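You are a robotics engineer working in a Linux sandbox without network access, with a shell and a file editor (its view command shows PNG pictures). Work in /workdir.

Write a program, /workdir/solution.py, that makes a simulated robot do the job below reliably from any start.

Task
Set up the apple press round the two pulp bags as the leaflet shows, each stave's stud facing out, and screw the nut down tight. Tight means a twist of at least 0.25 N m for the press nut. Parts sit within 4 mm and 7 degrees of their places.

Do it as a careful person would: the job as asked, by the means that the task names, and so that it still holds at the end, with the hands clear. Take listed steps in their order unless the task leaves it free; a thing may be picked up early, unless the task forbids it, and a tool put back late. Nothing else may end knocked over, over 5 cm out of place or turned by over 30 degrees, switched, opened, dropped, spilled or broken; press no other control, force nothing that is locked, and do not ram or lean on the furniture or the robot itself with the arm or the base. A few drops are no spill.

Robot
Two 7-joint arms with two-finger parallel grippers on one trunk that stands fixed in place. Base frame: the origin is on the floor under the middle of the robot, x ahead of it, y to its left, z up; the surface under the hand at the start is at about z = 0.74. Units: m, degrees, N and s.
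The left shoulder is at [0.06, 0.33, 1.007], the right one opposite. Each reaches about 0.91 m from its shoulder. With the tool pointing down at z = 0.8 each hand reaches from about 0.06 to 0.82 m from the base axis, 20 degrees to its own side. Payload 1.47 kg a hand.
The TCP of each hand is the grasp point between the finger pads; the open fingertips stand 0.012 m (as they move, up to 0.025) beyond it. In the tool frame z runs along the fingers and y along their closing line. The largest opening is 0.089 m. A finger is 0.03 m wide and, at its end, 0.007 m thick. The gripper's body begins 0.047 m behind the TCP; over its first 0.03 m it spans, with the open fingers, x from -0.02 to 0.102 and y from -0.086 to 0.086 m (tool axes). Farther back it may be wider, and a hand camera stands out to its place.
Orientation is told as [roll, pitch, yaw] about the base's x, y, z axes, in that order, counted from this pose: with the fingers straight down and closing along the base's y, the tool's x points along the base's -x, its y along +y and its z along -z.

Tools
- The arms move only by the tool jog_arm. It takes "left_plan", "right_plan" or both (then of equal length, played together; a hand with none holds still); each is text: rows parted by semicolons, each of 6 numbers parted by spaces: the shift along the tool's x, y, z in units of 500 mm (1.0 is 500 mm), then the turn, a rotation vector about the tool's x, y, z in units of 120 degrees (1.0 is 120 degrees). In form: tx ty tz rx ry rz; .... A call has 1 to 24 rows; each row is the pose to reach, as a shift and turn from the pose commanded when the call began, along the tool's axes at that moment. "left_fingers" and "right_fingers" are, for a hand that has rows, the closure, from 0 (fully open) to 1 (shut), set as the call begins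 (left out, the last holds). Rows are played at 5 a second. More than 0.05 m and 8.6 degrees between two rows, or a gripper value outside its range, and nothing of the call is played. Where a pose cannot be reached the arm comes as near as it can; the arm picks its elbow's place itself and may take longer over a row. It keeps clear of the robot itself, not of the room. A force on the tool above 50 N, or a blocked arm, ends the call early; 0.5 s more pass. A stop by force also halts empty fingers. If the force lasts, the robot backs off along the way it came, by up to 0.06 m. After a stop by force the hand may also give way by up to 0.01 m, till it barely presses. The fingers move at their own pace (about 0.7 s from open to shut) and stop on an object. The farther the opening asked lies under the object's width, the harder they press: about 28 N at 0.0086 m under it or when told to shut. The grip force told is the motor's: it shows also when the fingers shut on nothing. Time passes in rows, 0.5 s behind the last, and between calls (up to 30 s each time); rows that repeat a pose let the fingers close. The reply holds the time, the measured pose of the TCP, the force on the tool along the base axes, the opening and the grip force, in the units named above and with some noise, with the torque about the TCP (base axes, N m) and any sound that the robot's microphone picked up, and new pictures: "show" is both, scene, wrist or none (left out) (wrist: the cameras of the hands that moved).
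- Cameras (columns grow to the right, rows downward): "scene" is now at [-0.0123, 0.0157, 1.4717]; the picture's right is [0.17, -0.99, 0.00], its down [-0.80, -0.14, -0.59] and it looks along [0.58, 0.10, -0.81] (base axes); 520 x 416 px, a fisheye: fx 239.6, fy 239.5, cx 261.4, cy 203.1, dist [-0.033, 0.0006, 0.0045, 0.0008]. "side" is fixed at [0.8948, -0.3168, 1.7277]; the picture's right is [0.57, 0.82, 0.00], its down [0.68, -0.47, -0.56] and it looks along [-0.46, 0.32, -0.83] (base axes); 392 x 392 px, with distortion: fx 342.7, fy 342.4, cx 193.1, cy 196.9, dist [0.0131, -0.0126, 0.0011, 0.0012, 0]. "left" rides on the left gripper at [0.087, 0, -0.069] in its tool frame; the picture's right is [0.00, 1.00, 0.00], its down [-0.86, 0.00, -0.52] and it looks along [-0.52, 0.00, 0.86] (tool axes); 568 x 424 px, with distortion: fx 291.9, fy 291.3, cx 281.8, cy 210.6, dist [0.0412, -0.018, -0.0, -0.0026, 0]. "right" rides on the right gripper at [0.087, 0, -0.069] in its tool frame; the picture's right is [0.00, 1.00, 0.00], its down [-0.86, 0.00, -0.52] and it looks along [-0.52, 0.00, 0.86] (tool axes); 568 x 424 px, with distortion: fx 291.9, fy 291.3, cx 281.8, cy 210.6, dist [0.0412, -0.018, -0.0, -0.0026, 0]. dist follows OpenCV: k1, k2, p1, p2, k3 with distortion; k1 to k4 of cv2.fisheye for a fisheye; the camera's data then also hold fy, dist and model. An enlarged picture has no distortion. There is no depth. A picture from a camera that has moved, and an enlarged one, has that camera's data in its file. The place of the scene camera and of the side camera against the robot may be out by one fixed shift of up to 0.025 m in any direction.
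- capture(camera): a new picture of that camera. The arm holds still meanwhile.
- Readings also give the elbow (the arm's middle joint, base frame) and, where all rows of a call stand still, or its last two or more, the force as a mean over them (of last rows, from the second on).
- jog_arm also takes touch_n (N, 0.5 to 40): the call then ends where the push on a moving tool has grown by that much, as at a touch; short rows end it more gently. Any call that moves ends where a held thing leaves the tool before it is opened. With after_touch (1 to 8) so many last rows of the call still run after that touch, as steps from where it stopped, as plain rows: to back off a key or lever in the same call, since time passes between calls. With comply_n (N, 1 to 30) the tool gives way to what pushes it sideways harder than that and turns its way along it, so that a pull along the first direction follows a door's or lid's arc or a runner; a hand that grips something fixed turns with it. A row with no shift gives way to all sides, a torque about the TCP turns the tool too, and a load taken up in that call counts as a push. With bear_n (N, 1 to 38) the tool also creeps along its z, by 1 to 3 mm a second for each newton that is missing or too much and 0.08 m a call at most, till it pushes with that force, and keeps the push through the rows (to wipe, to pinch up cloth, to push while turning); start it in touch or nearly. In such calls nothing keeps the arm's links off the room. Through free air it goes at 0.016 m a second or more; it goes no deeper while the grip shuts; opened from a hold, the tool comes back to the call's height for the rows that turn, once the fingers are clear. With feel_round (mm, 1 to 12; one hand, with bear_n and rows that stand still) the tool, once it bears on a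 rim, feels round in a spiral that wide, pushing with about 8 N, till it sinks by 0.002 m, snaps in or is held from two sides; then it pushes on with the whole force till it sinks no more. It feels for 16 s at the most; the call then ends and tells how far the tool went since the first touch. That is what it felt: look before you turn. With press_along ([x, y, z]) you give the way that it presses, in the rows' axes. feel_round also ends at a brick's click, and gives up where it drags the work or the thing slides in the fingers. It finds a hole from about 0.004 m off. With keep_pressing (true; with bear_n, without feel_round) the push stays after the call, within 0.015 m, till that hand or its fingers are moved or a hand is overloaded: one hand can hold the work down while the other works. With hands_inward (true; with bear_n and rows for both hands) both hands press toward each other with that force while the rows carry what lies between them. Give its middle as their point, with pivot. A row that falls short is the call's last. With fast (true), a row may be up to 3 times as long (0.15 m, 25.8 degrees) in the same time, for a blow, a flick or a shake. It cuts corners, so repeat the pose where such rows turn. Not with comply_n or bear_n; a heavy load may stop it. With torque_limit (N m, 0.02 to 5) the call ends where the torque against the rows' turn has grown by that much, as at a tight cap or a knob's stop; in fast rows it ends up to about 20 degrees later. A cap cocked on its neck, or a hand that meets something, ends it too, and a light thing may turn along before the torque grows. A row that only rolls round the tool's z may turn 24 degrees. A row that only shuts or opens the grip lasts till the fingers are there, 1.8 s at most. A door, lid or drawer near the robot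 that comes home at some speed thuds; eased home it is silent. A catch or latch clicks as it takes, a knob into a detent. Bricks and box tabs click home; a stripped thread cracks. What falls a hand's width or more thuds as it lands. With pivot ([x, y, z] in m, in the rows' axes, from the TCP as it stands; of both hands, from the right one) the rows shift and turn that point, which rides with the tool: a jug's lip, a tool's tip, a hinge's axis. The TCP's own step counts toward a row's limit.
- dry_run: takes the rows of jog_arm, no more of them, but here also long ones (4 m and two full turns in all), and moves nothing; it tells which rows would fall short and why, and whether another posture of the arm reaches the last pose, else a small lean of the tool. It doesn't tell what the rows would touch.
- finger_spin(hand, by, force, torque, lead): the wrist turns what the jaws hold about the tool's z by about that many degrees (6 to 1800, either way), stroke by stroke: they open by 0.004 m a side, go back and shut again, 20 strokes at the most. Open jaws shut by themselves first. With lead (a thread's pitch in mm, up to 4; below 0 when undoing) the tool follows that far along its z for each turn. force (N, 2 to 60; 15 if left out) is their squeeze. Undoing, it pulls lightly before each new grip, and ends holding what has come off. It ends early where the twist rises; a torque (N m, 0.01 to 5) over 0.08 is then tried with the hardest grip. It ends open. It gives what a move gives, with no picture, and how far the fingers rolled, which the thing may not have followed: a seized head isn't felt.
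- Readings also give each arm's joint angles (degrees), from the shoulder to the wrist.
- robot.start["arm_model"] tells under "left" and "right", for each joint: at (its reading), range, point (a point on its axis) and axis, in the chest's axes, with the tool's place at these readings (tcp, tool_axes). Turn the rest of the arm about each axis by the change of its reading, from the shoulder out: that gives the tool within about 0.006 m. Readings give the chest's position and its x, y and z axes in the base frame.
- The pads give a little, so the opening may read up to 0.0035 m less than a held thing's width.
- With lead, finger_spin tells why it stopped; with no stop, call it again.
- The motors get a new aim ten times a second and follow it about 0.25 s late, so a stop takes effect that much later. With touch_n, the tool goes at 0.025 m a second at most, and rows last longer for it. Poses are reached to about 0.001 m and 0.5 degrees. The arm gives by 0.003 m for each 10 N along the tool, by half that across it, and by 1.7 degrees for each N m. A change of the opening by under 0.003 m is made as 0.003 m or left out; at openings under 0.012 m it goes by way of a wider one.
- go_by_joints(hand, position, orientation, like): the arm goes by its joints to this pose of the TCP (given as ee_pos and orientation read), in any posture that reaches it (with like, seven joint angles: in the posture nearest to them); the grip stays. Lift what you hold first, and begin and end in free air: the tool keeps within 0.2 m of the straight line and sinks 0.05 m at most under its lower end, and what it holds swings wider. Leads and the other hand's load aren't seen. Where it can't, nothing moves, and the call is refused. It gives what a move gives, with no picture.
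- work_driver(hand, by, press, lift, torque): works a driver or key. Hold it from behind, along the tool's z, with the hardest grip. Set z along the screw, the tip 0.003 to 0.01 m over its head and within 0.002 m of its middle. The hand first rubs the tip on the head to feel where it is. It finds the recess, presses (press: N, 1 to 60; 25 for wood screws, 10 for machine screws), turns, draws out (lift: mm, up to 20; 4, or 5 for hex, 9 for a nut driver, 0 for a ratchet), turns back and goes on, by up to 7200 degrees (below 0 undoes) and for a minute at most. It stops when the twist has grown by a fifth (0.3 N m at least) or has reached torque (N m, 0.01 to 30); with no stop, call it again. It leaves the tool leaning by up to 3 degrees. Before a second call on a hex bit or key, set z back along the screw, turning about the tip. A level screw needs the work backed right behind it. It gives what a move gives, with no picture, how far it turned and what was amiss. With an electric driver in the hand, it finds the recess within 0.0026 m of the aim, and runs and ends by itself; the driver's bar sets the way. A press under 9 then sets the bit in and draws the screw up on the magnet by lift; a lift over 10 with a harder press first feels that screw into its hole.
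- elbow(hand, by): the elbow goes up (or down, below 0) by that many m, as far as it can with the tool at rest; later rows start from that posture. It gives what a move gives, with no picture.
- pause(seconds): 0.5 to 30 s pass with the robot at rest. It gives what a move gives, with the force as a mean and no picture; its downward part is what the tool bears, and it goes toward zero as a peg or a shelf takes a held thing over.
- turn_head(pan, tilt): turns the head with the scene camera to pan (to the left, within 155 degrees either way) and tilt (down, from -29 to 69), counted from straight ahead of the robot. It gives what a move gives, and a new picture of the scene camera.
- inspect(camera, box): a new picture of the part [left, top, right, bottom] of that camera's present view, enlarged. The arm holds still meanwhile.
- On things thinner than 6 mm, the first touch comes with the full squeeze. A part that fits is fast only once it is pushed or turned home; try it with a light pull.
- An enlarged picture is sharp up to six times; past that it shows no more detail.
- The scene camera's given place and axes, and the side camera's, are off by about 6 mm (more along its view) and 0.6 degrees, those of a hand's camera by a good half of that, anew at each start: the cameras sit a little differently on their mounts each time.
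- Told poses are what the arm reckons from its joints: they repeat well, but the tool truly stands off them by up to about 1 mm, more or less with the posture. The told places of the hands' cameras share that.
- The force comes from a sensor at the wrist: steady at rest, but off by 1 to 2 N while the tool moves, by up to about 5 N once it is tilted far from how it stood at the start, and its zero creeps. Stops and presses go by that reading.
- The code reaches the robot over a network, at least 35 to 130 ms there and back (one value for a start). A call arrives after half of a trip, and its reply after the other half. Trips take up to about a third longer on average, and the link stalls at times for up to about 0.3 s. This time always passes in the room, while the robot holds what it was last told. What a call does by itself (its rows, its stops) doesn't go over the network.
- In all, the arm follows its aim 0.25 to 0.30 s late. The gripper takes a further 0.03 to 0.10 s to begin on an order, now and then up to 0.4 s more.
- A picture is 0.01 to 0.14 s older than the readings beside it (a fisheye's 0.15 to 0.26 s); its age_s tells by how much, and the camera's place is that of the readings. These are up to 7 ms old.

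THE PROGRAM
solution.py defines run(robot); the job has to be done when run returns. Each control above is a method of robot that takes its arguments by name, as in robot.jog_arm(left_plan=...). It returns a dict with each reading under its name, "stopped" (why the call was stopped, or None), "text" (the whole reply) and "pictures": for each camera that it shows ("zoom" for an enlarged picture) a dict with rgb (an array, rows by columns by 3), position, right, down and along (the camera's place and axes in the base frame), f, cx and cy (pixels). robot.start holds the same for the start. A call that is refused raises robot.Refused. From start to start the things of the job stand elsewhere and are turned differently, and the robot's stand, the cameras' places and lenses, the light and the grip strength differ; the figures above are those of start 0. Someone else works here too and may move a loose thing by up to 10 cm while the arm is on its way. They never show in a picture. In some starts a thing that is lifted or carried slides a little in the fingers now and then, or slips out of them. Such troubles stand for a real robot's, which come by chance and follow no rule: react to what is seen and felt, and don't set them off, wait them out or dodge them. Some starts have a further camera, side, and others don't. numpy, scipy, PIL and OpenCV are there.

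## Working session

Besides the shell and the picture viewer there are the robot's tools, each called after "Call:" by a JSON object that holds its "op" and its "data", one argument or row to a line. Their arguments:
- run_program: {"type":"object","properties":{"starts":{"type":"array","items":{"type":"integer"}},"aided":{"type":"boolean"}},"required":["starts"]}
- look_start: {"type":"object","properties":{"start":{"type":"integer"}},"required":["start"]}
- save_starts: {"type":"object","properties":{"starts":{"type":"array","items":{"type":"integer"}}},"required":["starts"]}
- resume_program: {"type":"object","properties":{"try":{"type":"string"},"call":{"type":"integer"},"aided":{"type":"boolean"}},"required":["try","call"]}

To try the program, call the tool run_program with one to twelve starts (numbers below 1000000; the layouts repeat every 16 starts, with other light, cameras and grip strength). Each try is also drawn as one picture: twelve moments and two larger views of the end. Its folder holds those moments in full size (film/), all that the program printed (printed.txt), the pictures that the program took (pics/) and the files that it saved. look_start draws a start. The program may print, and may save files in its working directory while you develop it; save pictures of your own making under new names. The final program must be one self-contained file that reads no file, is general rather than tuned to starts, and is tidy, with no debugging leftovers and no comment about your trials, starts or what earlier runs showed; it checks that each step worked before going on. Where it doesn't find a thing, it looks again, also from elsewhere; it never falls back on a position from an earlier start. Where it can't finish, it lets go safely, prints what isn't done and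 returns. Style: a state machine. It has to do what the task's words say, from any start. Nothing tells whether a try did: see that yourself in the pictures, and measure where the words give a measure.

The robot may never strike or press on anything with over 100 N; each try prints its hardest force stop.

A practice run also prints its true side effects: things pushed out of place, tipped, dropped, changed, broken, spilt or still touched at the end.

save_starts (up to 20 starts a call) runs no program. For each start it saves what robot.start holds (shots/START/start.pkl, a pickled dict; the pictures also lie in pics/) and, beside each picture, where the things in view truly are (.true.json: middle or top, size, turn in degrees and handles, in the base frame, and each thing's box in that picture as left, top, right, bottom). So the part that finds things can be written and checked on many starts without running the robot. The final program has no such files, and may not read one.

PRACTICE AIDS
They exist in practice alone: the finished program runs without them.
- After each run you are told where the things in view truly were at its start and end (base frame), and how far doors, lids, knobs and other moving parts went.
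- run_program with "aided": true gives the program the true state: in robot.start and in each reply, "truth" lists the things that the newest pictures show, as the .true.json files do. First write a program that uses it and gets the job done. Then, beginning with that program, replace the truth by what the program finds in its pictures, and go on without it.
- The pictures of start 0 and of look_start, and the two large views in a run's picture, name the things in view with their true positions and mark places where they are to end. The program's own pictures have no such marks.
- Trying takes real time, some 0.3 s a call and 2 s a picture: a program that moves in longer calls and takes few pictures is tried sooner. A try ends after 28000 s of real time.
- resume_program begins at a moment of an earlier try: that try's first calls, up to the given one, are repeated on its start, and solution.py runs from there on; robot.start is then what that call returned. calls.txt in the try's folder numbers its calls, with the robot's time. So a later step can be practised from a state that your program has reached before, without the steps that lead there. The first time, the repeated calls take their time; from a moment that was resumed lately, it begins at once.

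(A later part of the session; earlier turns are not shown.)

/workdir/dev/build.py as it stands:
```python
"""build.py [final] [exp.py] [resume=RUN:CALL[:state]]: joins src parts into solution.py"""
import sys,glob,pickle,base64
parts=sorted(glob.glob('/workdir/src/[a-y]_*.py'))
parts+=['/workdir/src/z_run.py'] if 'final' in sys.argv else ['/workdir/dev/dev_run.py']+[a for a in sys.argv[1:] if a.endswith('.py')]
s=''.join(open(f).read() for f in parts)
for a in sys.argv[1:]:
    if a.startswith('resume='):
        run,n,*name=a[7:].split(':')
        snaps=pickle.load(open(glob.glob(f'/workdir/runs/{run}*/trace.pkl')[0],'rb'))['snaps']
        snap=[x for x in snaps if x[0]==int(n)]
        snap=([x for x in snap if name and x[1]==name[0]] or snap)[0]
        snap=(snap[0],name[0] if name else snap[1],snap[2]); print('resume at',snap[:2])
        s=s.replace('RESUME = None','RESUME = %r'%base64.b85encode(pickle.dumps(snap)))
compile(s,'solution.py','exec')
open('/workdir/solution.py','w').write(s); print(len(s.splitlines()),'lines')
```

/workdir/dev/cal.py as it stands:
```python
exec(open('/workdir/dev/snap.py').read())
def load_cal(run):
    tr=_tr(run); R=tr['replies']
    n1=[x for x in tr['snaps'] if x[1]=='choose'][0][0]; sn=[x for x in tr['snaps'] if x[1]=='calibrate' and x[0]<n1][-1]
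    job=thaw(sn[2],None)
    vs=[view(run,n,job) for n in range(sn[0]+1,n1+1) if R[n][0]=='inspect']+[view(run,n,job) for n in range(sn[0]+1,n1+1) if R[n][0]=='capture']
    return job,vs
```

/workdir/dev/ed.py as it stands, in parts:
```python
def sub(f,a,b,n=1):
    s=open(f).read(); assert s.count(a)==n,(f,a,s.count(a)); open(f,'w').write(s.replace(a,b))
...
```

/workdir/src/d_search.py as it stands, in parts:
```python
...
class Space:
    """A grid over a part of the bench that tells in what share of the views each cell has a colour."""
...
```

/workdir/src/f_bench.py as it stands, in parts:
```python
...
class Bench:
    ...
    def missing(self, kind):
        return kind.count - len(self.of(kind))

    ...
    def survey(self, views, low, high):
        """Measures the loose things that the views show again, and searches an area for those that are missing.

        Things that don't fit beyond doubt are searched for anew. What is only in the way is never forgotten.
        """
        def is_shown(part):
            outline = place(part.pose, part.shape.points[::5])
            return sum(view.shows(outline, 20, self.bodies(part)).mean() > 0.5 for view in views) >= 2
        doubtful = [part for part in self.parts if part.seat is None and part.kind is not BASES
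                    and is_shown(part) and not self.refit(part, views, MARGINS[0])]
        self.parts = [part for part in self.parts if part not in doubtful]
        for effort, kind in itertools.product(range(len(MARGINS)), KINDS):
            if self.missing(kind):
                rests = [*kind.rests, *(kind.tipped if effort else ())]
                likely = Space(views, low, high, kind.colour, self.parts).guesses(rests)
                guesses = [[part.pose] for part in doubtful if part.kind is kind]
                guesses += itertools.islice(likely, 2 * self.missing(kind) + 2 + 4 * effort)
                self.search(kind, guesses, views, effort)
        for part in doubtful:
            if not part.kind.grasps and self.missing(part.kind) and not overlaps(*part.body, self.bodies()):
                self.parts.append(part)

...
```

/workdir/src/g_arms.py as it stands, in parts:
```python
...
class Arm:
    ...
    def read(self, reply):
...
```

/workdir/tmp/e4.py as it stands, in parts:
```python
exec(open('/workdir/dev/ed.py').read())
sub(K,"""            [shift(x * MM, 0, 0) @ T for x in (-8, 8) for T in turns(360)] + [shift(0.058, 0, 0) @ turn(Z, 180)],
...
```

```bash
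cd /workdir; cat src/i_job.py
```

```text
# ---------------------------------------------------------------- the job

# Where the left camera looks from and at, counted from the press, and how it is turned; the right one mirrors it.
CLOSE_STATIONS = [((-0.03, 0.10, 0.33), 180), ((0.02, 0.06, 0.36), 70), ((-0.16, -0.04, 0.31), 220)]
WIDE_STATIONS = [((-0.15, 0.12, 0.43), (-0.18, 0.12, 0)), ((-0.04, 0.30, 0.43), (-0.06, 0.30, 0)),
                 ((0.12, 0.16, 0.43), (0.05, 0.18, 0)), ((0.02, 0.24, 0.43), (0.18, 0.16, 0)),
                 ((0.10, 0.50, 0.43), (0.08, 0.42, 0)), ((-0.15, 0.50, 0.43), (-0.18, 0.43, 0))]
SETBACKS_IN_A_ROW, MOST_VISITS = 18, 10
# Things that lie this far before the press are near the bench's edge.
NEAR_EDGE = 0.16
HOOP_WEIGHT, STAVE_SPREAD = 2.6, 1.7 * MM
TRUINGS, UPRIGHT = 3, 4 * MM
TIGHT, MOST_STROKES, NUT_CLEARANCE = 0.45, 24, 72 * MM
SNUG, NUT_GRIP, NUT_DOWN = 0.25, (0, 0, 223 * MM), 196 * MM


class State(enum.Enum):
    """Each state is run by the job's method of that name, which gives the next one."""

    FIND_PRESS = enum.auto()
    CALIBRATE = enum.auto()
    SURVEY = enum.auto()
    RELOCATE = enum.auto()
    CHOOSE = enum.auto()
    LOOK = enum.auto()
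    PICK = enum.auto()
    DRAG = enum.auto()
    CARRY = enum.auto()
    INSPECT = enum.auto()
    HAND_OVER = enum.auto()
    LINE_UP = enum.auto()
    SEAT = enum.auto()
    VERIFY = enum.auto()
    SET_DOWN = enum.auto()
    TRUE_UP = enum.auto()
    SCREW = enum.auto()
    REGRIP = enum.auto()
    TIGHTEN = enum.auto()
    CHECK_NUT = enum.auto()
    RECOVER = enum.auto()
    FINISH = enum.auto()
    DONE = enum.auto()


class Job:
    """The state machine. A state that fails raises a Setback, which leads to RECOVER."""

    def __init__(self, robot):
        self.bench = Bench()
        self.arms = left, right = Arm(robot, 'left', self.bench), Arm(robot, 'right', self.bench)
        left.other, right.other = right, left
        self.planner = Planner(self.bench, self.arms)
        self.seats, self.plan, self.unsure_spot, self.doubted, self.idle = [], None, None, None, None
        self.setbacks = self.surveys = self.parts_seen = self.strokes = 0
        self.calibrated = self.relocated = self.tight = False
        self.truings = TRUINGS

    def run(self, state=State.FIND_PRESS):
        visits = collections.Counter()
        while state is not State.DONE:
            state = state if self.setbacks <= SETBACKS_IN_A_ROW else State.FINISH
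            stage = state, self.setbacks, self.strokes, sum(len(seats) for _, seats in self.open_steps())
            visits[stage] += 1
            try:
                if visits[stage] > MOST_VISITS:
                    raise Setback('this leads nowhere')
                state = getattr(self, state.name.lower())()
            except Setback as setback:
                print(f'{state.name}: {setback}')
                state, self.setbacks = State.RECOVER, self.setbacks + 1

    @property
    def holder(self):
        return next((arm for arm in self.arms if arm.held), None)

    def open_steps(self):
        """The leaflet's steps that are still to do, each with the seats that are left."""
        filled = [(part.kind, part.seat) for part in self.bench.parts]
        steps = [(kind, [seat for seat in seats if (kind, seat) not in filled]) for kind, seats in STEPS]
        return [(kind, seats) for kind, seats in steps if seats]

    def park(self):
        """Sends both arms home, beginning with one that has a way."""
        with contextlib.suppress(Setback):
            self.arms[0].go_home()
        for arm in self.arms[::-1]:
            arm.go_home()

    def sidestep(self):
        """A shift of the cameras that differs from each look round to the next."""
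        self.surveys += 1
        return turn(Z, 137 * self.surveys)[:3, :3] @ [0.06, 0, -0.03] * (self.surveys > 2)

    def press_views(self, arm, aside=0):
        middle, mirror = self.bench.press.pose[:3, 3], np.array([1, arm.sign, 1])
        arm.ready_to_look()
        return [arm.picture(middle + 0.07 * Z, 0.125) for eye, yaw in CLOSE_STATIONS
                if arm.aim(middle + mirror * np.add(eye, aside), middle + 0.07 * Z, arm.sign * yaw)]

    def wide_views(self, arm, aside):
        middle, mirror = self.bench.press.pose[:3, 3], np.array([1, arm.sign, 1])
        return [arm.picture() for eye, target in WIDE_STATIONS
                if arm.aim(middle + mirror * (eye + aside), middle + mirror * (target + aside * [1, 1, 0]), 180)]

    def near_views(self, spot, aside):
        arm = self.arms[int(spot[1] < self.bench.press.pose[1, 3])]
        arm.ready_to_look()
        spot, offsets = np.array([*spot[:2], TABLE + 0.02]), level(circle(0.11, 6, 180), 0.36)[[0, 2, 4, 1, 5, 3]]
        views = (arm.picture() for offset in offsets if arm.aim(spot + offset * [1, arm.sign, 1] + aside, spot, 180))
        return list(itertools.islice(views, 3))

    def closer_looks(self, arm, part):
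        """Views of a part on the press: first one from where the hand is, then that with two more from aside."""
        views = [arm.picture(part.middle, part.shape.radius + 0.02)]
        yield views
        for sight in level(circle(0.35, 2, 90), 1):
            with contextlib.suppress(NoWay):
                arm.look(part.middle, [sight], 0.26)
                views.append(arm.picture(part.middle, part.shape.radius + 0.03))
        yield views

    def search(self, views, middle, reach):
        self.bench.survey(views, middle[:2] - reach, middle[:2] + reach)

    # ------------------------------------------------------------ finding things

    def find_press(self):
        self.park()
        aside, views = self.sidestep(), []
        for arm in self.arms:
            arm.ready_to_look()
            eye, target = aside + [0.40, arm.sign * 0.28, 1.2], aside * [2, 3, 0] + [0.52, arm.sign * 0.03, TABLE]
            if not arm.aim(eye, target, 180):
                raise Setback(f'the {arm.side} arm cannot look over the bench')
            views.append(arm.picture())
            arm.camera.learn_colours(views[-1:])
        self.bench.find_press(views)
        return State.CALIBRATE

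    def calibrate(self):
        """Measures the press and the cameras' mounts from many sides, and finds all the other things."""
        middle, aside, close, wide = self.bench.press.pose[:3, 3], self.sidestep(), [], []
        for arm in self.arms[::-1]:
            close += self.press_views(arm, aside * [0.5, 0.5, -0.5])
            wide += self.wide_views(arm, aside)
        self.bench.press.pose, quality = calibrate(self.bench.press.pose, close + wide)
        if quality < 0.7 - 0.04 * self.setbacks:
            raise Setback('the pictures of the press base do not agree')
        for arm in self.arms:
            arm.camera.learn_colours([view for view in wide if view.camera is arm.camera])
        self.search(wide, middle + 0.03 * X, [0.38, 0.7])
        self.calibrated, self.parts_seen = True, len(self.bench.parts)
        return State.CHOOSE

    def survey(self):
        """Looks round the spot that is in doubt; over the whole bench if there is none or that doesn't help."""
        spot, self.unsure_spot, aside = self.unsure_spot, None, self.sidestep()
        if spot is not None:
            self.search(self.near_views(spot, aside / 2), spot, 0.24)
            return State.SURVEY if len(self.bench.parts) < self.parts_seen else State.CHOOSE
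        close, wide = [], []
        for arm in self.arms:
            close += self.press_views(arm)
            wide += self.wide_views(arm, aside)
        self.bench.find_press(close)
        self.search(wide, self.bench.press.pose[:3, 3] + 0.03 * X, [0.38, 0.7])
        self.parts_seen = len(self.bench.parts)
        return State.CHOOSE

    def relocate(self):
        """Finds the press again with the free hand's camera."""
        self.plan, self.relocated = None, True
        self.bench.find_press(self.press_views(self.holder.other))
        return State.CARRY

    # ------------------------------------------------------------ taking a part

    def choose(self):
        """Plans to take a part for the next step; else to draw one clear, or to lay aside what is next to one."""
        kind, self.seats = next(iter(self.open_steps()), (NUTS, []))
        parts = self.bench.strays()[:1] or (self.bench.loose(kind) if self.seats else self.bench.of(NUTS))
        if parts and parts[0].kind is not kind:
            kind, self.seats = parts[0].kind, []
        if not parts:
            raise Setback(f'no {kind.name} is in sight')
        if self.needs_truing(kind) and not self.bench.strays():
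            return State.TRUE_UP
        self.plan = self.planner.pick(parts, self.seats)[1] or self.planner.drag(parts, self.seats)[1]
        if not self.plan:
            self.plan, self.seats = self.planner.pick(self.bench.neighbours(parts), [])[1], []
        if not self.plan:
            raise Setback(f'no {kind.name} can be reached')
        return State.LOOK

    def look(self):
        """Measures the chosen part from above it."""
        arm, part, tool, posture, way, opening = self.plan[:6]
        arm.other.make_way(tool)
        if arm.opening > opening + 3 * MM:
            arm.fingers(opening)
        arm.travel(way[:1], postures=[posture])
        before, view = part.pose, arm.picture(part.middle, part.shape.radius + 0.035)
        if not self.bench.refit(part, [view], MARGINS[-1] if self.setbacks else 0):
            raise Setback(f'the {part.kind.name} is not where it was')
        distance, angle = apart(part.pose @ inverse(before) @ tool, tool)
        if distance > 12 * MM or angle > 12:
            return State.CHOOSE
        if isinstance(self.plan, Drag):
            return State.DRAG
        posture = arm.trace([tool], arm.joints)
        found = posture is not None and self.planner.approach(arm, part, self.plan.grasp, posture)
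        if not found:
            raise Setback(f'the {part.kind.name} has less room than it seemed')
        self.plan = found[1]
        return State.PICK

    def pick(self):
        arm, part, _, _, way, opening, grasp = self.plan
        if arm.ease_in(way, opening) > 2.5 * MM:
            raise Setback(f'the fingers met something on their way to the {part.kind.name}')
        self.bench.vacated.append(part.middle[:2])
        part.pose, self.idle = part.pose @ grasp.roll, arm.wrench
        arm.grip(part, grasp.width)
        if part.seat is not None:
            return State.SCREW
        if (outwards := self.bench.press.pose[0, 3] - part.middle[0]) > NEAR_EDGE:
            arm.lift_inwards(min(0.1, outwards - NEAR_EDGE + 0.04))
        arm.leave()
        if part.kind is HOOPS:
            arm.measure_load(arm.picture(part.middle, part.shape.radius + 0.04))
        return State.CARRY

    def drag(self):
        arm, part, tool, _, way, opening, by = self.plan
        arm.ease_in(way, opening)
        if not arm.feel(raised(tool, -0.01), 3, 2 * MM):
            raise Setback(f'the fingers found no {part.kind.name} to draw')
        arm.play([arm.tool, *line(arm.tool, shift(by) @ arm.tool, 5 * MM)], bear_n=6)
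        part.pose = shift(by) @ part.pose
        arm.leave()
        self.unsure_spot, self.setbacks = part.middle, self.setbacks + 1
        return State.SURVEY

    # ------------------------------------------------------------ bringing it to its seat

    def carry(self):
        """Decides how the part in hand gets to a seat."""
        arm, self.plan = self.holder, None
        part = arm.held
        if self.seats and not self.needs_truing(part.kind):
            self.plan = self.planner.seating(arm, part.kind, arm.hold, arm.width, self.seats, part)[1]
            if self.plan:
                return State.INSPECT if part.kind is STAVES and not part.stud_seen else State.LINE_UP
        if self.seats and part.kind in PASSED:
            self.plan = self.planner.hand_over(arm, self.seats)[1]
        return State.HAND_OVER if self.plan else State.SET_DOWN

    def check_stave(self, view):
        """Measures the stave in hand and looks for its stud; tells whether that is where it was taken to be."""
        arm = self.holder
        arm.measure_load(view)
        before = arm.held.pose
        find_stud(arm.held, [view], [arm.body], resting=False)
        arm.take(arm.held, arm.width)
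        return apart(before, arm.held.pose)[1] < 90

    def inspect(self):
        """Shows the other camera the face of the stave that is likeliest to have the stud."""
        arm, self.plan = self.holder, None
        stave, other = arm.held, arm.other
        other.go_home()
        spots = self.planner.meeting_spots(other, stave)
        facing = [2 * (1 - unit(other.chain.points[1] + 0.3 * X - T[:3, 3]) @ T[:3, 0]) for T in spots]
        arm.travel([T @ inverse(arm.hold) for T in spots], facing + np.sin(np.arange(len(spots)) * self.setbacks))
        sights = unit([(1, y, z) for y in (0, 0.6, -0.6) for z in (0.6, 0, -0.6)]) @ stave.pose[:3, :3].T
        studs = place(inverse(arm.tool) @ stave.pose, [STUD, STUD * [1, 1, -1]])
        hidden = [arm.body[0].hides(place(inverse(arm.tool), stave.middle + 0.2 * sight), studs) @ [3, 0.5]
                  for sight in sights]
        other.look(stave.middle, sights, 0.2, np.array(hidden))
        self.check_stave(other.picture(stave.middle, 0.07))
        if not stave.stud_seen:
            raise Setback('the stud was not on the side that was looked at')
        return State.CARRY

    def hand_over(self):
        giver, part, tool, posture, grasp, taker_posture = self.plan
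        taker, opening = giver.other, grasp.width + 2 * PASSING_SLACK
        if not giver.is_at(tool):
            taker.go_home()
            giver.travel([tool], postures=[posture])
        if abs(taker.opening - opening) > 0.03:
            taker.fingers(opening)
        stand_off = backed(part.pose @ grasp.pose, STAND_OFF)
        taker.travel([stand_off], postures=[taker.trace([stand_off], taker_posture)])
        view = taker.picture(part.middle, max(part.shape.radius + 0.01, 0.07))
        if part.kind is not STAVES:
            giver.measure_load(view)
        elif not self.check_stave(view):
            return State.CARRY
        elif not part.stud_seen:
            return State.INSPECT
        tool = part.pose @ grasp.pose
        if not can_pass(inverse(giver.hold), giver.width, grasp) or apart(backed(tool, STAND_OFF), stand_off)[0] > 0.02:
            raise Setback(f'the {part.kind.name} has slid in the fingers')
        if taker.ease_in([backed(tool, STAND_OFF / 2), tool], opening) > 2.5 * MM:
            raise Setback(f'the fingers met something on their way to the {part.kind.name}')
        taker.grip(part, grasp.width)
        giver.fingers(giver.width + 2 * PASSING_SLACK)
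        giver.move(backed(giver.tool, STAND_OFF))
        return State.CARRY

    def side_view(self, arm):
        """The other camera's view of the press and the load over it, shifted to show the press where it is."""
        other, target = arm.other, arm.held.middle - 0.04 * Z
        sights = np.vstack([level(circle(1, 12, heading(arm.tool)), height) for height in (0.7, 1.2)])
        other.look(target, sights, 0.27, 4 * abs(sights @ arm.tool[:3, 0]) + 2 * (sights @ arm.tool[:3, 0] < -0.1))
        view = other.picture(target, 0.11)
        if (shown := self.bench.press_as_shown(view, [arm.body])) is not None:
            view.tool = self.bench.press.pose @ inverse(shown) @ view.tool
        return view

    def line_up(self):
        """Brings the part over its seat, and measures both in one picture."""
        arm, part, _, posture, _, _, T = self.plan
        kind = part.kind
        arm.other.go_home()
        for halt in kind.halts:
            over = raised(self.bench.press.pose @ T @ shift(kind.entry), halt) @ inverse(arm.hold)
            arm.travel([over], postures=[arm.trace([over], posture)])
            view = arm.picture((part.middle + place(raised(self.bench.press.pose @ T, halt), kind.shape.middle)) / 2,
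                               max(kind.shape.radius + 0.04, 0.085))
            before, fit = part.pose, arm.measure_load(view)
        if kind is HOOPS and apart(before, part.pose)[1] > 5:
            raise Setback('the hoop has turned in the fingers, and may have knocked the staves')
        if (press := self.bench.press_as_shown(view)) is not None:
            self.bench.move_press(press)
        elif not self.relocated:
            return State.RELOCATE
        if kind is HOOPS:
            arm.measure_load(view, self.side_view(arm))
        if kind is STAVES and part is not self.doubted and has_slid(before, fit, view):
            self.doubted, part.stud_seen = part, False
            return State.INSPECT
        tool = raised(self.bench.press.pose @ T @ inverse(arm.hold), kind.drop)
        if Mover(arm.width, self.bench.bodies(part)).room(tool, MM) < 0:
            raise Setback(f'the {kind.name} has slid too far in the fingers')
        return State.SEAT

    def lower(self, goal):
        """Lowers the part in hand by feel; tells whether it has come to rest."""
        arm = self.holder
        tool = goal @ inverse(arm.hold)
        if arm.held.kind is HOOPS:
            return arm.settle(goal, HOOP_WEIGHT)
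        if arm.held.kind is STAVES:
            # The studs reach only just under the hoop, so each stave is stood against its socket's outer wall.
            outer = shift(STAVE_SPREAD * goal[:3, 0]) @ tool
            return arm.feel(raised(outer, -8 * MM), 5, 4 * MM, [raised(tool, 9 * MM), raised(outer, 5 * MM)])
        return arm.feel(raised(tool, -8 * MM), 5, 4 * MM)

    def seat(self):
        """Lowers the part into its seat, feeling round for a hole where it stops short, and lets go of it."""
        arm, part, _, _, opening, seat, T = self.plan
        kind, goal = part.kind, self.bench.press.pose @ T
        arm.move(raised(goal @ inverse(arm.hold), kind.entry[2]), speed=0.08)
        self.idle, self.relocated = arm.wrench, False
        at_rest = self.lower(goal)
        if kind in (STAVES, BRIDGES, WASHERS) and (part.pose - goal)[2, 3] > kind.leeway:
            arm.play([arm.tool] * 2, bear_n=8, feel_round=3)
            if kind is STAVES and (part.pose - goal)[2, 3] < kind.leeway:
                at_rest = self.lower(part.pose)
        height = (part.pose - goal)[2, 3]
        if not at_rest or height > kind.leeway:
            arm.move(raised(arm.tool, kind.entry[2] - height), speed=0.08)
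            part.stud_seen = False
            raise Setback(f'the {kind.name} stopped {height / MM:.0f} mm over its seat')
        part.seat = seat
        if kind is NUTS:
            return State.SCREW
        arm.release(opening)
        part.pose = goal
        arm.leave()
        return State.VERIFY

    def verify(self):
        """Checks that the part has stayed in its seat; a stave also for its stud, unless that was just inspected."""
        arm, part = self.plan[:2]
        for views in self.closer_looks(arm, part):
            is_seated = self.bench.is_seated(part, views)
            unproven = part.kind is STAVES and part is not self.doubted
            if is_seated and not (unproven and lacks_stud(part.pose, views, self.bench.bodies(part))):
                break
        else:
            part.seat, part.stud_seen, self.doubted = None, False, part
            raise Setback(f'the {part.kind.name} does not sit right')
        self.plan, self.setbacks, self.truings = None, 0, TRUINGS * (part.kind is not PLATES)
        return State.CHOOSE

    def set_down(self):
        """Lays the part in hand on a free spot."""
        arm = self.holder
        self.setbacks += 1
        self.plan = self.planner.clearing(arm, self.seats)[1]
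        if not self.plan:
            raise Setback(f'there is no free spot for the {arm.held.kind.name}')
        _, part, tool, posture, opening = self.plan[:5]
        arm.other.make_way(tool)
        arm.travel([raised(tool, 0.03)], postures=[arm.trace([raised(tool, 0.03)], posture)])
        arm.feel(raised(tool, TABLE - tool[2, 3]), 5)
        arm.release(opening)
        arm.leave()
        self.plan, self.unsure_spot = None, part.middle
        return State.SURVEY

    # ------------------------------------------------------------ keeping the staves upright

    def needs_truing(self, kind):
        """Whether the staves are still to be checked; the hoop and the half plates only fit if none leans."""
        return kind in (HOOPS, PLATES) and self.seats and self.truings

    def true_up(self):
        """Looks at the staves from all round, and pushes those that lean upright."""
        arm = self.arms[self.truings % 2]
        views = self.press_views(arm, (TRUINGS - self.truings) * np.array([0.02, 0.02, 0]))
        leans = {stave: self.bench.lean(stave, views) for stave in self.bench.seated(STAVES)}
        for stave, lean in leans.items():
            if lean is None:
                stave.seat = None
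                raise Setback('a stave has left its socket')
        leaning = [stave for stave, lean in leans.items() if abs(lean) > UPRIGHT]
        self.truings = self.truings - 1 if leaning else 0
        for stave in leaning:
            with contextlib.suppress(NoWay):
                arm.push_upright(stave, np.sign(leans[stave]))
        return State.CHOOSE

    # ------------------------------------------------------------ screwing the nut down

    def screw(self):
        """Turns the nut by half a turn about the spindle; in small steps from where the twist rises."""
        arm, press, start = self.holder, self.bench.press.pose, self.holder.tool
        rows = [press @ turn(Z, -angle) @ inverse(press) @ start for angle in np.linspace(0, 180, 24)[1:]]
        if arm.play(rows, bear_n=3, torque_limit=SNUG) or (arm.wrench - self.idle)[5] > SNUG / 2:
            return State.TIGHTEN
        self.bench.move_press(shift(*(arm.tool - rows[-1])[:2, 3] / 2, 0) @ press)
        return State.REGRIP

    def tighten(self):
        """Turns the nut on in small steps, reading the twist at rest."""
        arm = self.holder
        for _ in range(12):
            if (arm.nudge(arm.tool @ turn(Z, 6)) - self.idle)[5] > TIGHT:
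                return State.CHECK_NUT
        return State.REGRIP

    def regrip(self):
        """Opens the fingers clear of the nut's wings, goes back by half a turn and takes it again."""
        arm, nut = self.holder, self.holder.held
        self.strokes += 1
        if self.strokes > MOST_STROKES:
            return State.FINISH
        arm.release(NUT_CLEARANCE)
        upright = frame(place(self.bench.press.pose, NUT_GRIP), arm.tool[:3, 1], -Z)
        arm.play([arm.tool @ inverse(T) for T in STROKE[1:]])
        arm.move(upright @ inverse(STROKE[-1]))
        self.idle = arm.wrench
        arm.grip(nut, arm.width)
        return State.SCREW

    def check_nut(self):
        """Lets go of the nut, and sees whether it has come down on to the washer."""
        arm, nut = self.holder, self.holder.held
        arm.release(NUT_CLEARANCE)
        arm.leave()
        is_shown = any(self.bench.refit(nut, views, 0) for views in self.closer_looks(arm, nut))
        if is_shown and nut.pose[2, 3] > TABLE + NUT_DOWN:
            raise Setback('the nut is stiff before it is down')
        self.tight = True
        return State.FINISH

    # ------------------------------------------------------------ after a setback, and at the end

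    def recover(self):
        """Gets both hands into free air, and goes on with what is held or with a fresh look."""
        if self.plan:
            self.plan.arm.failed.append(self.plan.tool)
            self.plan, self.unsure_spot = None, self.plan.part.middle
        self.arms[0].call('pause', seconds=0.5)
        self.truings = TRUINGS
        if self.holder and self.holder.held.seat is not None:
            self.holder.release(NUT_CLEARANCE)
        for arm in sorted(self.arms, key=lambda arm: arm.held is not None):
            arm.leave()
        if self.holder or self.setbacks % 3 == 0:
            self.unsure_spot = None
        if self.holder:
            return State.SET_DOWN if self.setbacks % 5 == 0 else State.CARRY
        return State.SURVEY if self.calibrated else State.FIND_PRESS

    def finish(self):
        """Lets go of what is held, gets the hands clear, and tells what isn't done."""
        self.seats = []
        with contextlib.suppress(Setback):
            if self.holder and self.holder.held.seat is not None:
                self.holder.release(NUT_CLEARANCE)
            if self.holder:
                self.set_down()
        with contextlib.suppress(Setback):
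            if arm := self.holder:
                over = shift(*self.planner.free_spots(arm.held)[0] - arm.held.middle[:2], 0) @ arm.tool
                arm.feel(raised(over, TABLE - over[2, 3]), 5, via=[over])
                arm.release(arm.width + 0.01)
        for step in (*(arm.leave for arm in self.arms), self.park):
            with contextlib.suppress(Setback):
                step()
        left = [f'{len(seats)} x {kind.name} not set' for kind, seats in self.open_steps()]
        left += [] if self.tight else ['nut not tight']
        print('Not done: ' + ', '.join(left) + '.' if left else 'The press is set up and the nut is tight.')
        return State.DONE
```

```bash
cd /workdir; cat dev/ed.py; python3 - <<'E'
exec(open('dev/ed.py').read())
sub(B,"""                rests = [*kind.rests, *(kind.tipped if effort else ())]
                likely = Space(views, low, high, kind.colour, self.parts).guesses(rests)
                guesses = [[part.pose] for part in doubtful if part.kind is kind]
                guesses += itertools.islice(likely, 2 * self.missing(kind) + 2 + 4 * effort)
""","""                space = Space(views, low, high, kind.colour, self.parts)
                guesses = [[part.pose] for part in doubtful if part.kind is kind]
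                guesses += itertools.islice(space.guesses(kind.rests), 2 * self.missing(kind) + 2 + 4 * effort)
                if effort and kind.tipped:
                    guesses += itertools.islice(space.guesses(kind.tipped), 2 * self.missing(kind) + 2 * effort)
""")
E
python3 dev/build.py; cat tmp/t18.py; export OMP_NUM_THREADS=1; echo 033_start214 037_start233 038_start305 041_start318 041_start319 047_start415 032_start104 037_start213 | xargs -P 2 -n 4 python3 dev/bench.py
```

```text
def sub(f,a,b,n=1):
    s=open(f).read(); assert s.count(a)==n,(f,a,s.count(a)); open(f,'w').write(s.replace(a,b))
def between(f,a,b,new):
    s=open(f).read(); i=s.index(a); j=s.index(b,i); open(f,'w').write(s[:i]+new+s[j:])
GEO,MOD,VIEW,SEARCH,K,B,A,P,J=['/workdir/src/'+n+'.py' for n in 'a_geometry b_models c_views d_search e_kinds f_bench g_arms h_plans i_job'.split()]
D,M='/workdir/dev/dev_run.py','/workdir/dev/mock.py'
2680 lines
exec(open('/workdir/dev/snap.py').read())
run='048_start401'; job=snap(run,52,'survey'); b=job.bench
held=snap(run,48,'pick').plan.part.pose; b.dropped=held
vs=[view(run,n,job) for n in (55,57,59)]
t=time.time(); job.search(vs,job.unsure_spot,0.24); print(time.time()-t)
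for p in b.of(BAGS): print((p.middle*1000).round(),p.pose[:3,:3].round(2).tolist())
print(held[:3,:3].round(2).tolist())
for p in b.of(BAGS): f=b.fit(BAGS,[p.pose],vs,p); print(f.quality,f.cover)
save('a',grid([over(v,[p.body for p in b.of(BAGS)],2)[100:600,250:850] for v in vs],3))
for a in job.arms: a.read(readings(run,59))
t=time.time(); c,pl=job.planner.pick([p for p in b.of(BAGS) if p.pose[2,2]<.7],[0,1]); print(c,tell_plan(pl),time.time()-t)
for g in BAGS.grasps[16::2]: print((place(g.pose,[0,0,fingertip(g.width)])*1000).round(),g.pose[:3,2],''.join(str(int(can_pass(g.pose,g.width,t))) for t in BAGS.setting))
033 214 25s | bag 67/95
041 319 26s | bag 65/89 bag 66/94
037 233 37s MISSING washer 1 | bag 63/91 bag 59/88
047 415 52s | bag 60/94 bag 57/91 nut 67/96 stav 69/85
038 305 35s | bag 63/86 bag 63/89 stav 70/99
032 104 53s | leaf 68/98 bag 66/92 hoop 69/69 wash 68/89 nut 62/99 half 69/95 half 67/88 stav 64/97 stav 67/99 stav 67/98 stav 70/98 stav 64/98
041 318 37s | bag 65/87 bag 65/90 stav 67/96
037 213 37s | bag 61/64 bag 62/54 half 68/79
```

```bash
cd /workdir; export OMP_NUM_THREADS=1; python3 tmp/t18.py 2>&1 | head -8; cat dev/mocks.sh; sed -n 1,200p dev/mock.py
```

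```text
   refit nut False q 0.635 c 0.538 n 208.0 [ 0.9 -0.2 -0.1  0.   0.   0.6]
   found press:1 leafl:1 rack:2 bag:2 tray:1 bridg:1 hoop:1 washe:1 nut:1 half :2 stave:10 
5.431483268737793
[414.  96. 783.] [[0.02, 1.0, -0.0], [-1.0, 0.02, 0.0], [0.0, 0.0, 1.0]]
[389. 243. 766.] [[-0.03, -0.94, -0.34], [-0.29, -0.31, 0.9], [-0.96, 0.12, -0.27]]
[[-0.02, -1.0, 0.0], [1.0, -0.02, -0.0], [0.0, 0.0, 1.0]]
0.8084349431788789 0.6427454948425293
0.7855087312060808 0.9463537335395813
#!/bin/bash
# mocks.sh n n ...: runs mock episodes two at a time in the background on a frozen copy of the sources
cd /workdir; export OMP_NUM_THREADS=1
rm -rf tmp/frozen; cp -r src tmp/frozen; export SRC=/workdir/tmp/frozen
( printf '%s\n' "$@" | nice xargs -P 2 -I{} sh -c 'python3 dev/mock.py {} > "tmp/m$(echo {} | cut -d" " -f1).out" 2>&1' ) > /dev/null 2>&1 &
"""mock.py START [opts]: runs the program against a crude stand-in for the robot, built from my own models"""
import sys,os; sys.path.insert(0,'/workdir/dev')
exec(compile(open('/workdir/dev/lib.py').read(),'/workdir/dev/lib.py','exec'))
exec(compile(open('/workdir/dev/dev_run.py').read(),'/workdir/dev/dev_run.py','exec'))
KN={k.name:k for k in KINDS}; NM={'pulp bag':'bag','press hoop':'hoop','bridge block':'bridge','press':'press base'}
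def world(s):
    lab=pickle.load(open('/workdir/tmp/lab.pkl','rb'))[s]; det=pickle.load(open(f'/workdir/tmp/det{s}.pkl','rb'))
    ps=[Part(KN[NM.get(n,n)],T) for n,T in lab]+[Part(KN[n],T) for n,T in det if n in('rack','tray','washer','nut')]
    P=ps[0].pose
    L=pickle.load(open('/workdir/tmp/leaf.pkl','rb'))[s]
    if s in (17,22,27,31,24): L=on_table(P[0,3]+(.2 if s!=31 else .17),P[1,3],3)
    ps.append(Part(LEAFLETS,L))
    if not any(p.kind is WASHERS for p in ps): ps.append(Part(WASHERS,on_table(P[0,3]-.215,P[1,3]-.075,0)))
    return ps
def decal(o,z): return prism(o,z-1,z+.05)
COL={'press base':(150,45,40),'nut':(150,45,40),'leaflet':(225,225,220),'washer':(220,220,222),'tray':(215,215,210),'rack':(240,215,150),'bag':(238,208,135),'bridge':(240,218,160),'hoop':(55,55,58),'stave':(205,150,88),'half plate':(190,135,75)}
def planes_of(pieces): return [(p*MM,np.unique(ConvexHull(p*MM).equations.round(6)+0.,axis=0)) for p in pieces]
DRAW={k.name:[(a,b,COL[k.name]) for a,b in planes_of([p/MM for p in k.shape.pieces])] for k in KINDS}
DRAW['stave'][1]=(*DRAW['stave'][1][:2],(190,165,40)); DRAW['press base'][0]=(*DRAW['press base'][0][:2],(200,200,205))
for n,ps,c in (('press base',[decal(turned(rectangle(56.7,67.4,-15.3,15.3),a),52) for a in SOCKET_ANGLES],(70,20,18)),('press base',[box(-48,48,-6,6,36,44)],(175,60,50)),
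    ('rack',[decal(rectangle(-5.5,5.5,y-19,y+19),28) for y in range(-96,97,48)],(170,125,70)),('bridge',[decal(circle(8,16),24)],(80,65,40)),('washer',[decal(circle(7.6,16),10)],(70,65,60)),('nut',[decal(circle(7.4,16),20.5)],(50,20,20))):
    DRAW[n]+=[(a,b,c) for a,b in planes_of(ps)]
LIGHT=unit([.3,.45,1])
def render(things,C,f,c,size=(568,424)):
    u,v=np.meshgrid((np.arange(size[0])-c[0])/f,(np.arange(size[1])-c[1])/f); D=np.dstack([u,v,np.ones_like(u)]).astype(np.float32)
    dz=D@C[2,:3].astype(np.float32); Zb=np.where(dz<-1e-3,(TABLE-C[2,3])/np.minimum(dz,-1e-3),9).astype(np.float32)
    im=np.empty(D.shape,np.float32); im[:]=(128,104,84)
    for pieces,T in things:
        A=inverse(C)@T; shade=(T[:3,:3].T@LIGHT)
        for pts,pl,col in pieces:
            q=place(A,pts)
            if q[:,2].max()<.01: continue
            if q[:,2].min()<.01: x0,y0,x1,y1=0,0,*size
            else:
                p=q[:,:2]/q[:,2:]*f+c; x0,y0=np.maximum(p.min(0).astype(int),0); x1,y1=np.minimum(p.max(0).astype(int)+2,size)
            if x1<=x0 or y1<=y0: continue
            n=(pl[:,:3]@A[:3,:3].T); d=(pl[:,3]-n@A[:3,3]).astype(np.float32); n=n.astype(np.float32)
            R=D[y0:y1,x0:x1]; en=np.zeros(R.shape[:2],np.float32); lv=en+9; k=np.zeros(R.shape[:2],np.int16)
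            for i in range(len(n)):
                r=R[...,0]*n[i,0]+R[...,1]*n[i,1]+n[i,2]
                with np.errstate(all='ignore'): t=-d[i]/r
                if d[i]>0:
                    t=np.where(r<0,t,99); m=t>en; en=np.where(m,t,en); k[m]=i
                else: lv=np.minimum(lv,np.where(r>0,t,99))
            hit=(en<lv)&(en<Zb[y0:y1,x0:x1]+1e-5)&(en>0)
            Zb[y0:y1,x0:x1][hit]=en[hit]; im[y0:y1,x0:x1][hit]=(.82+.2*pl[:,:3]@shade)[k[hit],None]*np.array(col)
    return np.clip(cv2.GaussianBlur(im,(0,0),.6),0,255).astype(np.uint8)
@functools.cache
def hand_draw(w): return [(a,b,(25,25,25)) for a,b in planes_of(finger_pieces(w))]
FLOOR=Solids([prism(circle(102,24),29,36),*ring(99,102.3,36,54,24)]); FLOOR_NUT=Solids([prism(circle(7,12),30,203)])
class Mock:
    class Refused(Exception): pass
    def __init__(s,n,opts):
        s.start=pickle.load(open(f'/workdir/shots/{n%16}/start.pkl','rb')); s.parts=world(n); s.t=0; s.opts=opts; s.rng=np.random.default_rng(int(opts.get('seed',0)))
        s.ch={k:Chain(s.start,k) for k in('left','right')}; s.q={k:np.radians(s.start[k+'_joint angles']) for k in s.ch}
        s.T={k:tool_of(s.start,k) for k in s.ch}; s.w={k:FULL_OPENING for k in s.ch}; s.hold={k:None for k in s.ch}
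        s.mount={k:Camera(s.start['pictures'][k],s.T[k]).mount for k in s.ch}; s.hits=0; s.spun=0
    def reply(s,stopped=None,pics=None):
        r=dict(t=s.t,stopped=stopped,text='',pictures=pics or {})
        for k in s.ch:
            r.update({k+'_ee_pos':s.T[k][:3,3].copy(),k+'_orientation':Rotation.from_matrix((s.T[k]@DOWN)[:3,:3]).as_euler('xyz',degrees=True),k+'_joint angles':np.degrees(s.q[k]),k+'_opening':s.w[k],k+'_contact_force':np.zeros(3),k+'_moment':np.zeros(3),k+'_gripper_force':28.*bool(s.hold[k])})
            h=s.hold[k]
            if h and h[0].kind is HOOPS:
                F=-2.6*Z*np.clip((h[0].pose[2,3]-TABLE-.1215)/.001,0,1); r[k+'_contact_force']=F; r[k+'_moment']=np.cross(h[0].middle-s.T[k][:3,3],F)
            if h and h[0].kind is NUTS: r[k+'_moment']=Z*np.clip((s.spun-900)*.01,0,9)
        return r
    def room(s,k,T,spare=None):
        h=s.hold[k]; o='left' if k=='right' else 'right'
        th=[p for p in s.parts if not(h and p is h[0]) and p is not spare]
        r=Mover(s.w[k],[p.body for p in th]+[(gripper(whole_mm(s.w[o])),s.T[o])]).room(T,.002)
        if h:
            P=s.parts[0]; near=np.linalg.norm((T@h[1])[:2,3]-P.pose[:2,3])<.075
            r=min(r,gap(h[0].shape,T@h[1],[((FLOOR_NUT if h[0].kind is NUTS else FLOOR) if p is P and near else p.shape,p.pose) for p in th],min(.002,place(T@h[1],h[0].shape.corners)[:,2].min()-TABLE)))
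        return r
    def put(s,k,T):
        s.T[k]=T
        if s.hold[k]: s.hold[k][0].pose=T@s.hold[k][1]
    def fingers(s,k,w):
        if s.hold[k] and w<=s.w[k]: return
        s.hold[k]=None
        if w<s.w[k]:
            g=np.mgrid[-.014:.0141:.002,-s.w[k]/2:s.w[k]/2:.0005,fingertip(s.w[k])-.036:fingertip(s.w[k]):.002].reshape(3,-1).T
            for p in s.parts:
                if np.linalg.norm(p.middle-s.T[k][:3,3])>.15 or not p.kind.grasps: continue
                y=g[p.shape.distance(place(inverse(p.pose)@s.T[k],g))<0,1]
                if len(y) and np.ptp(y)>w:
                    p.pose=shift(-s.T[k][:3,1]*(y.max()+y.min())/2)@p.pose; w=np.ptp(y)+.0005; s.hold[k]=(p,inverse(s.T[k])@p.pose); break
        s.w[k]=w
    def jog_arm(s,**a):
        k='left' if 'left_plan' in a else 'right'; base=s.T[k]; rows=[np.array(r.split(),float) for r in a[k+'_plan'].split(';')]
        Ts=[base@twist(r*np.repeat([.5,np.radians(120)],3)) for r in rows]
        for A,B in zip([base]+Ts,Ts):
            d,an=apart(A,B); roll=abs(untwist(inverse(A)@B)[3:5]).max()<1e-3
            if d>.05 or an>(24 if roll else 8.6): raise s.Refused('row too long %.3f %.1f'%(d,an))
        if k+'_fingers' in a: s.fingers(k,(1-a[k+'_fingers'])*FULL_OPENING); s.t+=.4
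        drag=None
        if 'bear_n' in a and not s.hold[k]: drag=min(s.parts,key=lambda p:gap(gripper(0),base,[p.body],.01))
        s.t+=.5; r0=s.room(k,base,drag)
        for T in Ts:
            s.t+=.2; q,ok=s.ch[k].solve(T[None],s.q[k][None],8,False)
            if not ok[0]: note('   MOCK fell short'); return s.reply()
            r=s.room(k,T,drag)
            if 'touch_n' in a and r<min(r0,0)-.0002:
                for U in line(s.T[k],T,.0004):
                    s.put(k,U)
                    if s.room(k,U)<min(r0,0)-.0002: break
                return s.reply('touch')
            if r<min(r0,0)-.0015: note('   MOCK COLLISION jog',r); s.hits+=1
            if drag: drag.pose=shift(T[:3,3]-s.T[k][:3,3])@drag.pose
            if s.hold[k] and s.hold[k][0].kind is NUTS and apart(s.T[k],T)[0]<.002: s.spun+=np.degrees(untwist(inverse(s.T[k])@T)[5])
            s.q[k]=q[0]; s.put(k,T)
            if s.spun>900+100*a.get('torque_limit',99): return s.reply('torque')
        return s.reply()
    def go_by_joints(s,hand,position,orientation,like):
        k=hand; T=pose(Rotation.from_euler('xyz',orientation,degrees=True).as_matrix(),position)@DOWN
        q,ok=s.ch[k].solve(T[None],np.radians(like)[None],8,False)
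        if not ok[0]: raise s.Refused('out of reach')
        r=min(s.room(k,U) for U in s.ch[k].forward(np.linspace(s.q[k],q[0],25))[0])
        if r<0: note('   MOCK COLLISION swing',r); s.hits+=1
        s.t+=1.3+abs(q[0]-s.q[k]).max()*.6; s.q[k]=q[0]; s.put(k,T); return s.reply()
    def pause(s,seconds): s.t+=seconds; return s.reply()
    def shot(s,k,f,c):
        C=s.T[k]@s.mount[k]; th=[(DRAW[p.kind.name],p.pose) for p in s.parts]+[(hand_draw(whole_mm(s.w[j])),s.T[j]) for j in s.ch]
        pic=dict(rgb=render(th,C,f,c),f=f,cx=c[0],cy=c[1]); s.t+=.15
        if 'pics' in s.opts: cv2.imwrite('p%04d.jpg'%len(LOG),pic['rgb'][...,::-1])
        return pic
    def capture(s,camera): p=s.start['pictures'][camera]; return s.reply(pics={camera:s.shot(camera,p['f'],np.array([p['cx'],p['cy']]))})
    def inspect(s,camera,box):
        p=s.start['pictures'][camera]; z=568/(box[2]-box[0])
        return s.reply(pics={'zoom':s.shot(camera,p['f']*z,(np.array([p['cx'],p['cy']])+.5-box[:2])*z-.5)})
if __name__=='__main__':
    n=int(sys.argv[1]); opts=dict((a.split('=')+[1])[:2] for a in sys.argv[2:])
    d=f'/workdir/tmp/mock/{n}'; os.system(f'rm -rf {d}; mkdir -p {d}'); os.chdir(d)
    m=Mock(n,opts); STAVE_SPREAD=0; NUT_DOWN=1; calibrate=lambda press,views:(m.parts[0].pose.copy(),.8)
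    if 'prof' in opts:
        import cProfile,pstats; pr=cProfile.Profile(); pr.enable()
    job=run(m)
    if 'prof' in opts: pr.disable(); pstats.Stats(pr).sort_stats('cumtime').print_stats(45)
    P=m.parts[0].pose; err=[]
    for p in m.parts:
        if p.kind.seats:
            e=min((apart(P@T,p.pose) for g in p.kind.seats for T in g),key=lambda e:e[0]*1000+e[1]*(p.kind not in(NUTS,WASHERS)))
            if e[0]>.003 or e[1]>5 and p.kind not in(NUTS,WASHERS): err.append((p.kind.name,np.round(e,3)))
    print('MOCK',n,'t %.0f cpu %.0f'%(m.t,time.process_time()),'hits',m.hits,'bad',err,'states',{k:sum(s[1]==k for s in SNAPS) for k in('survey','drag','set_down','hand_over','recover')})
```

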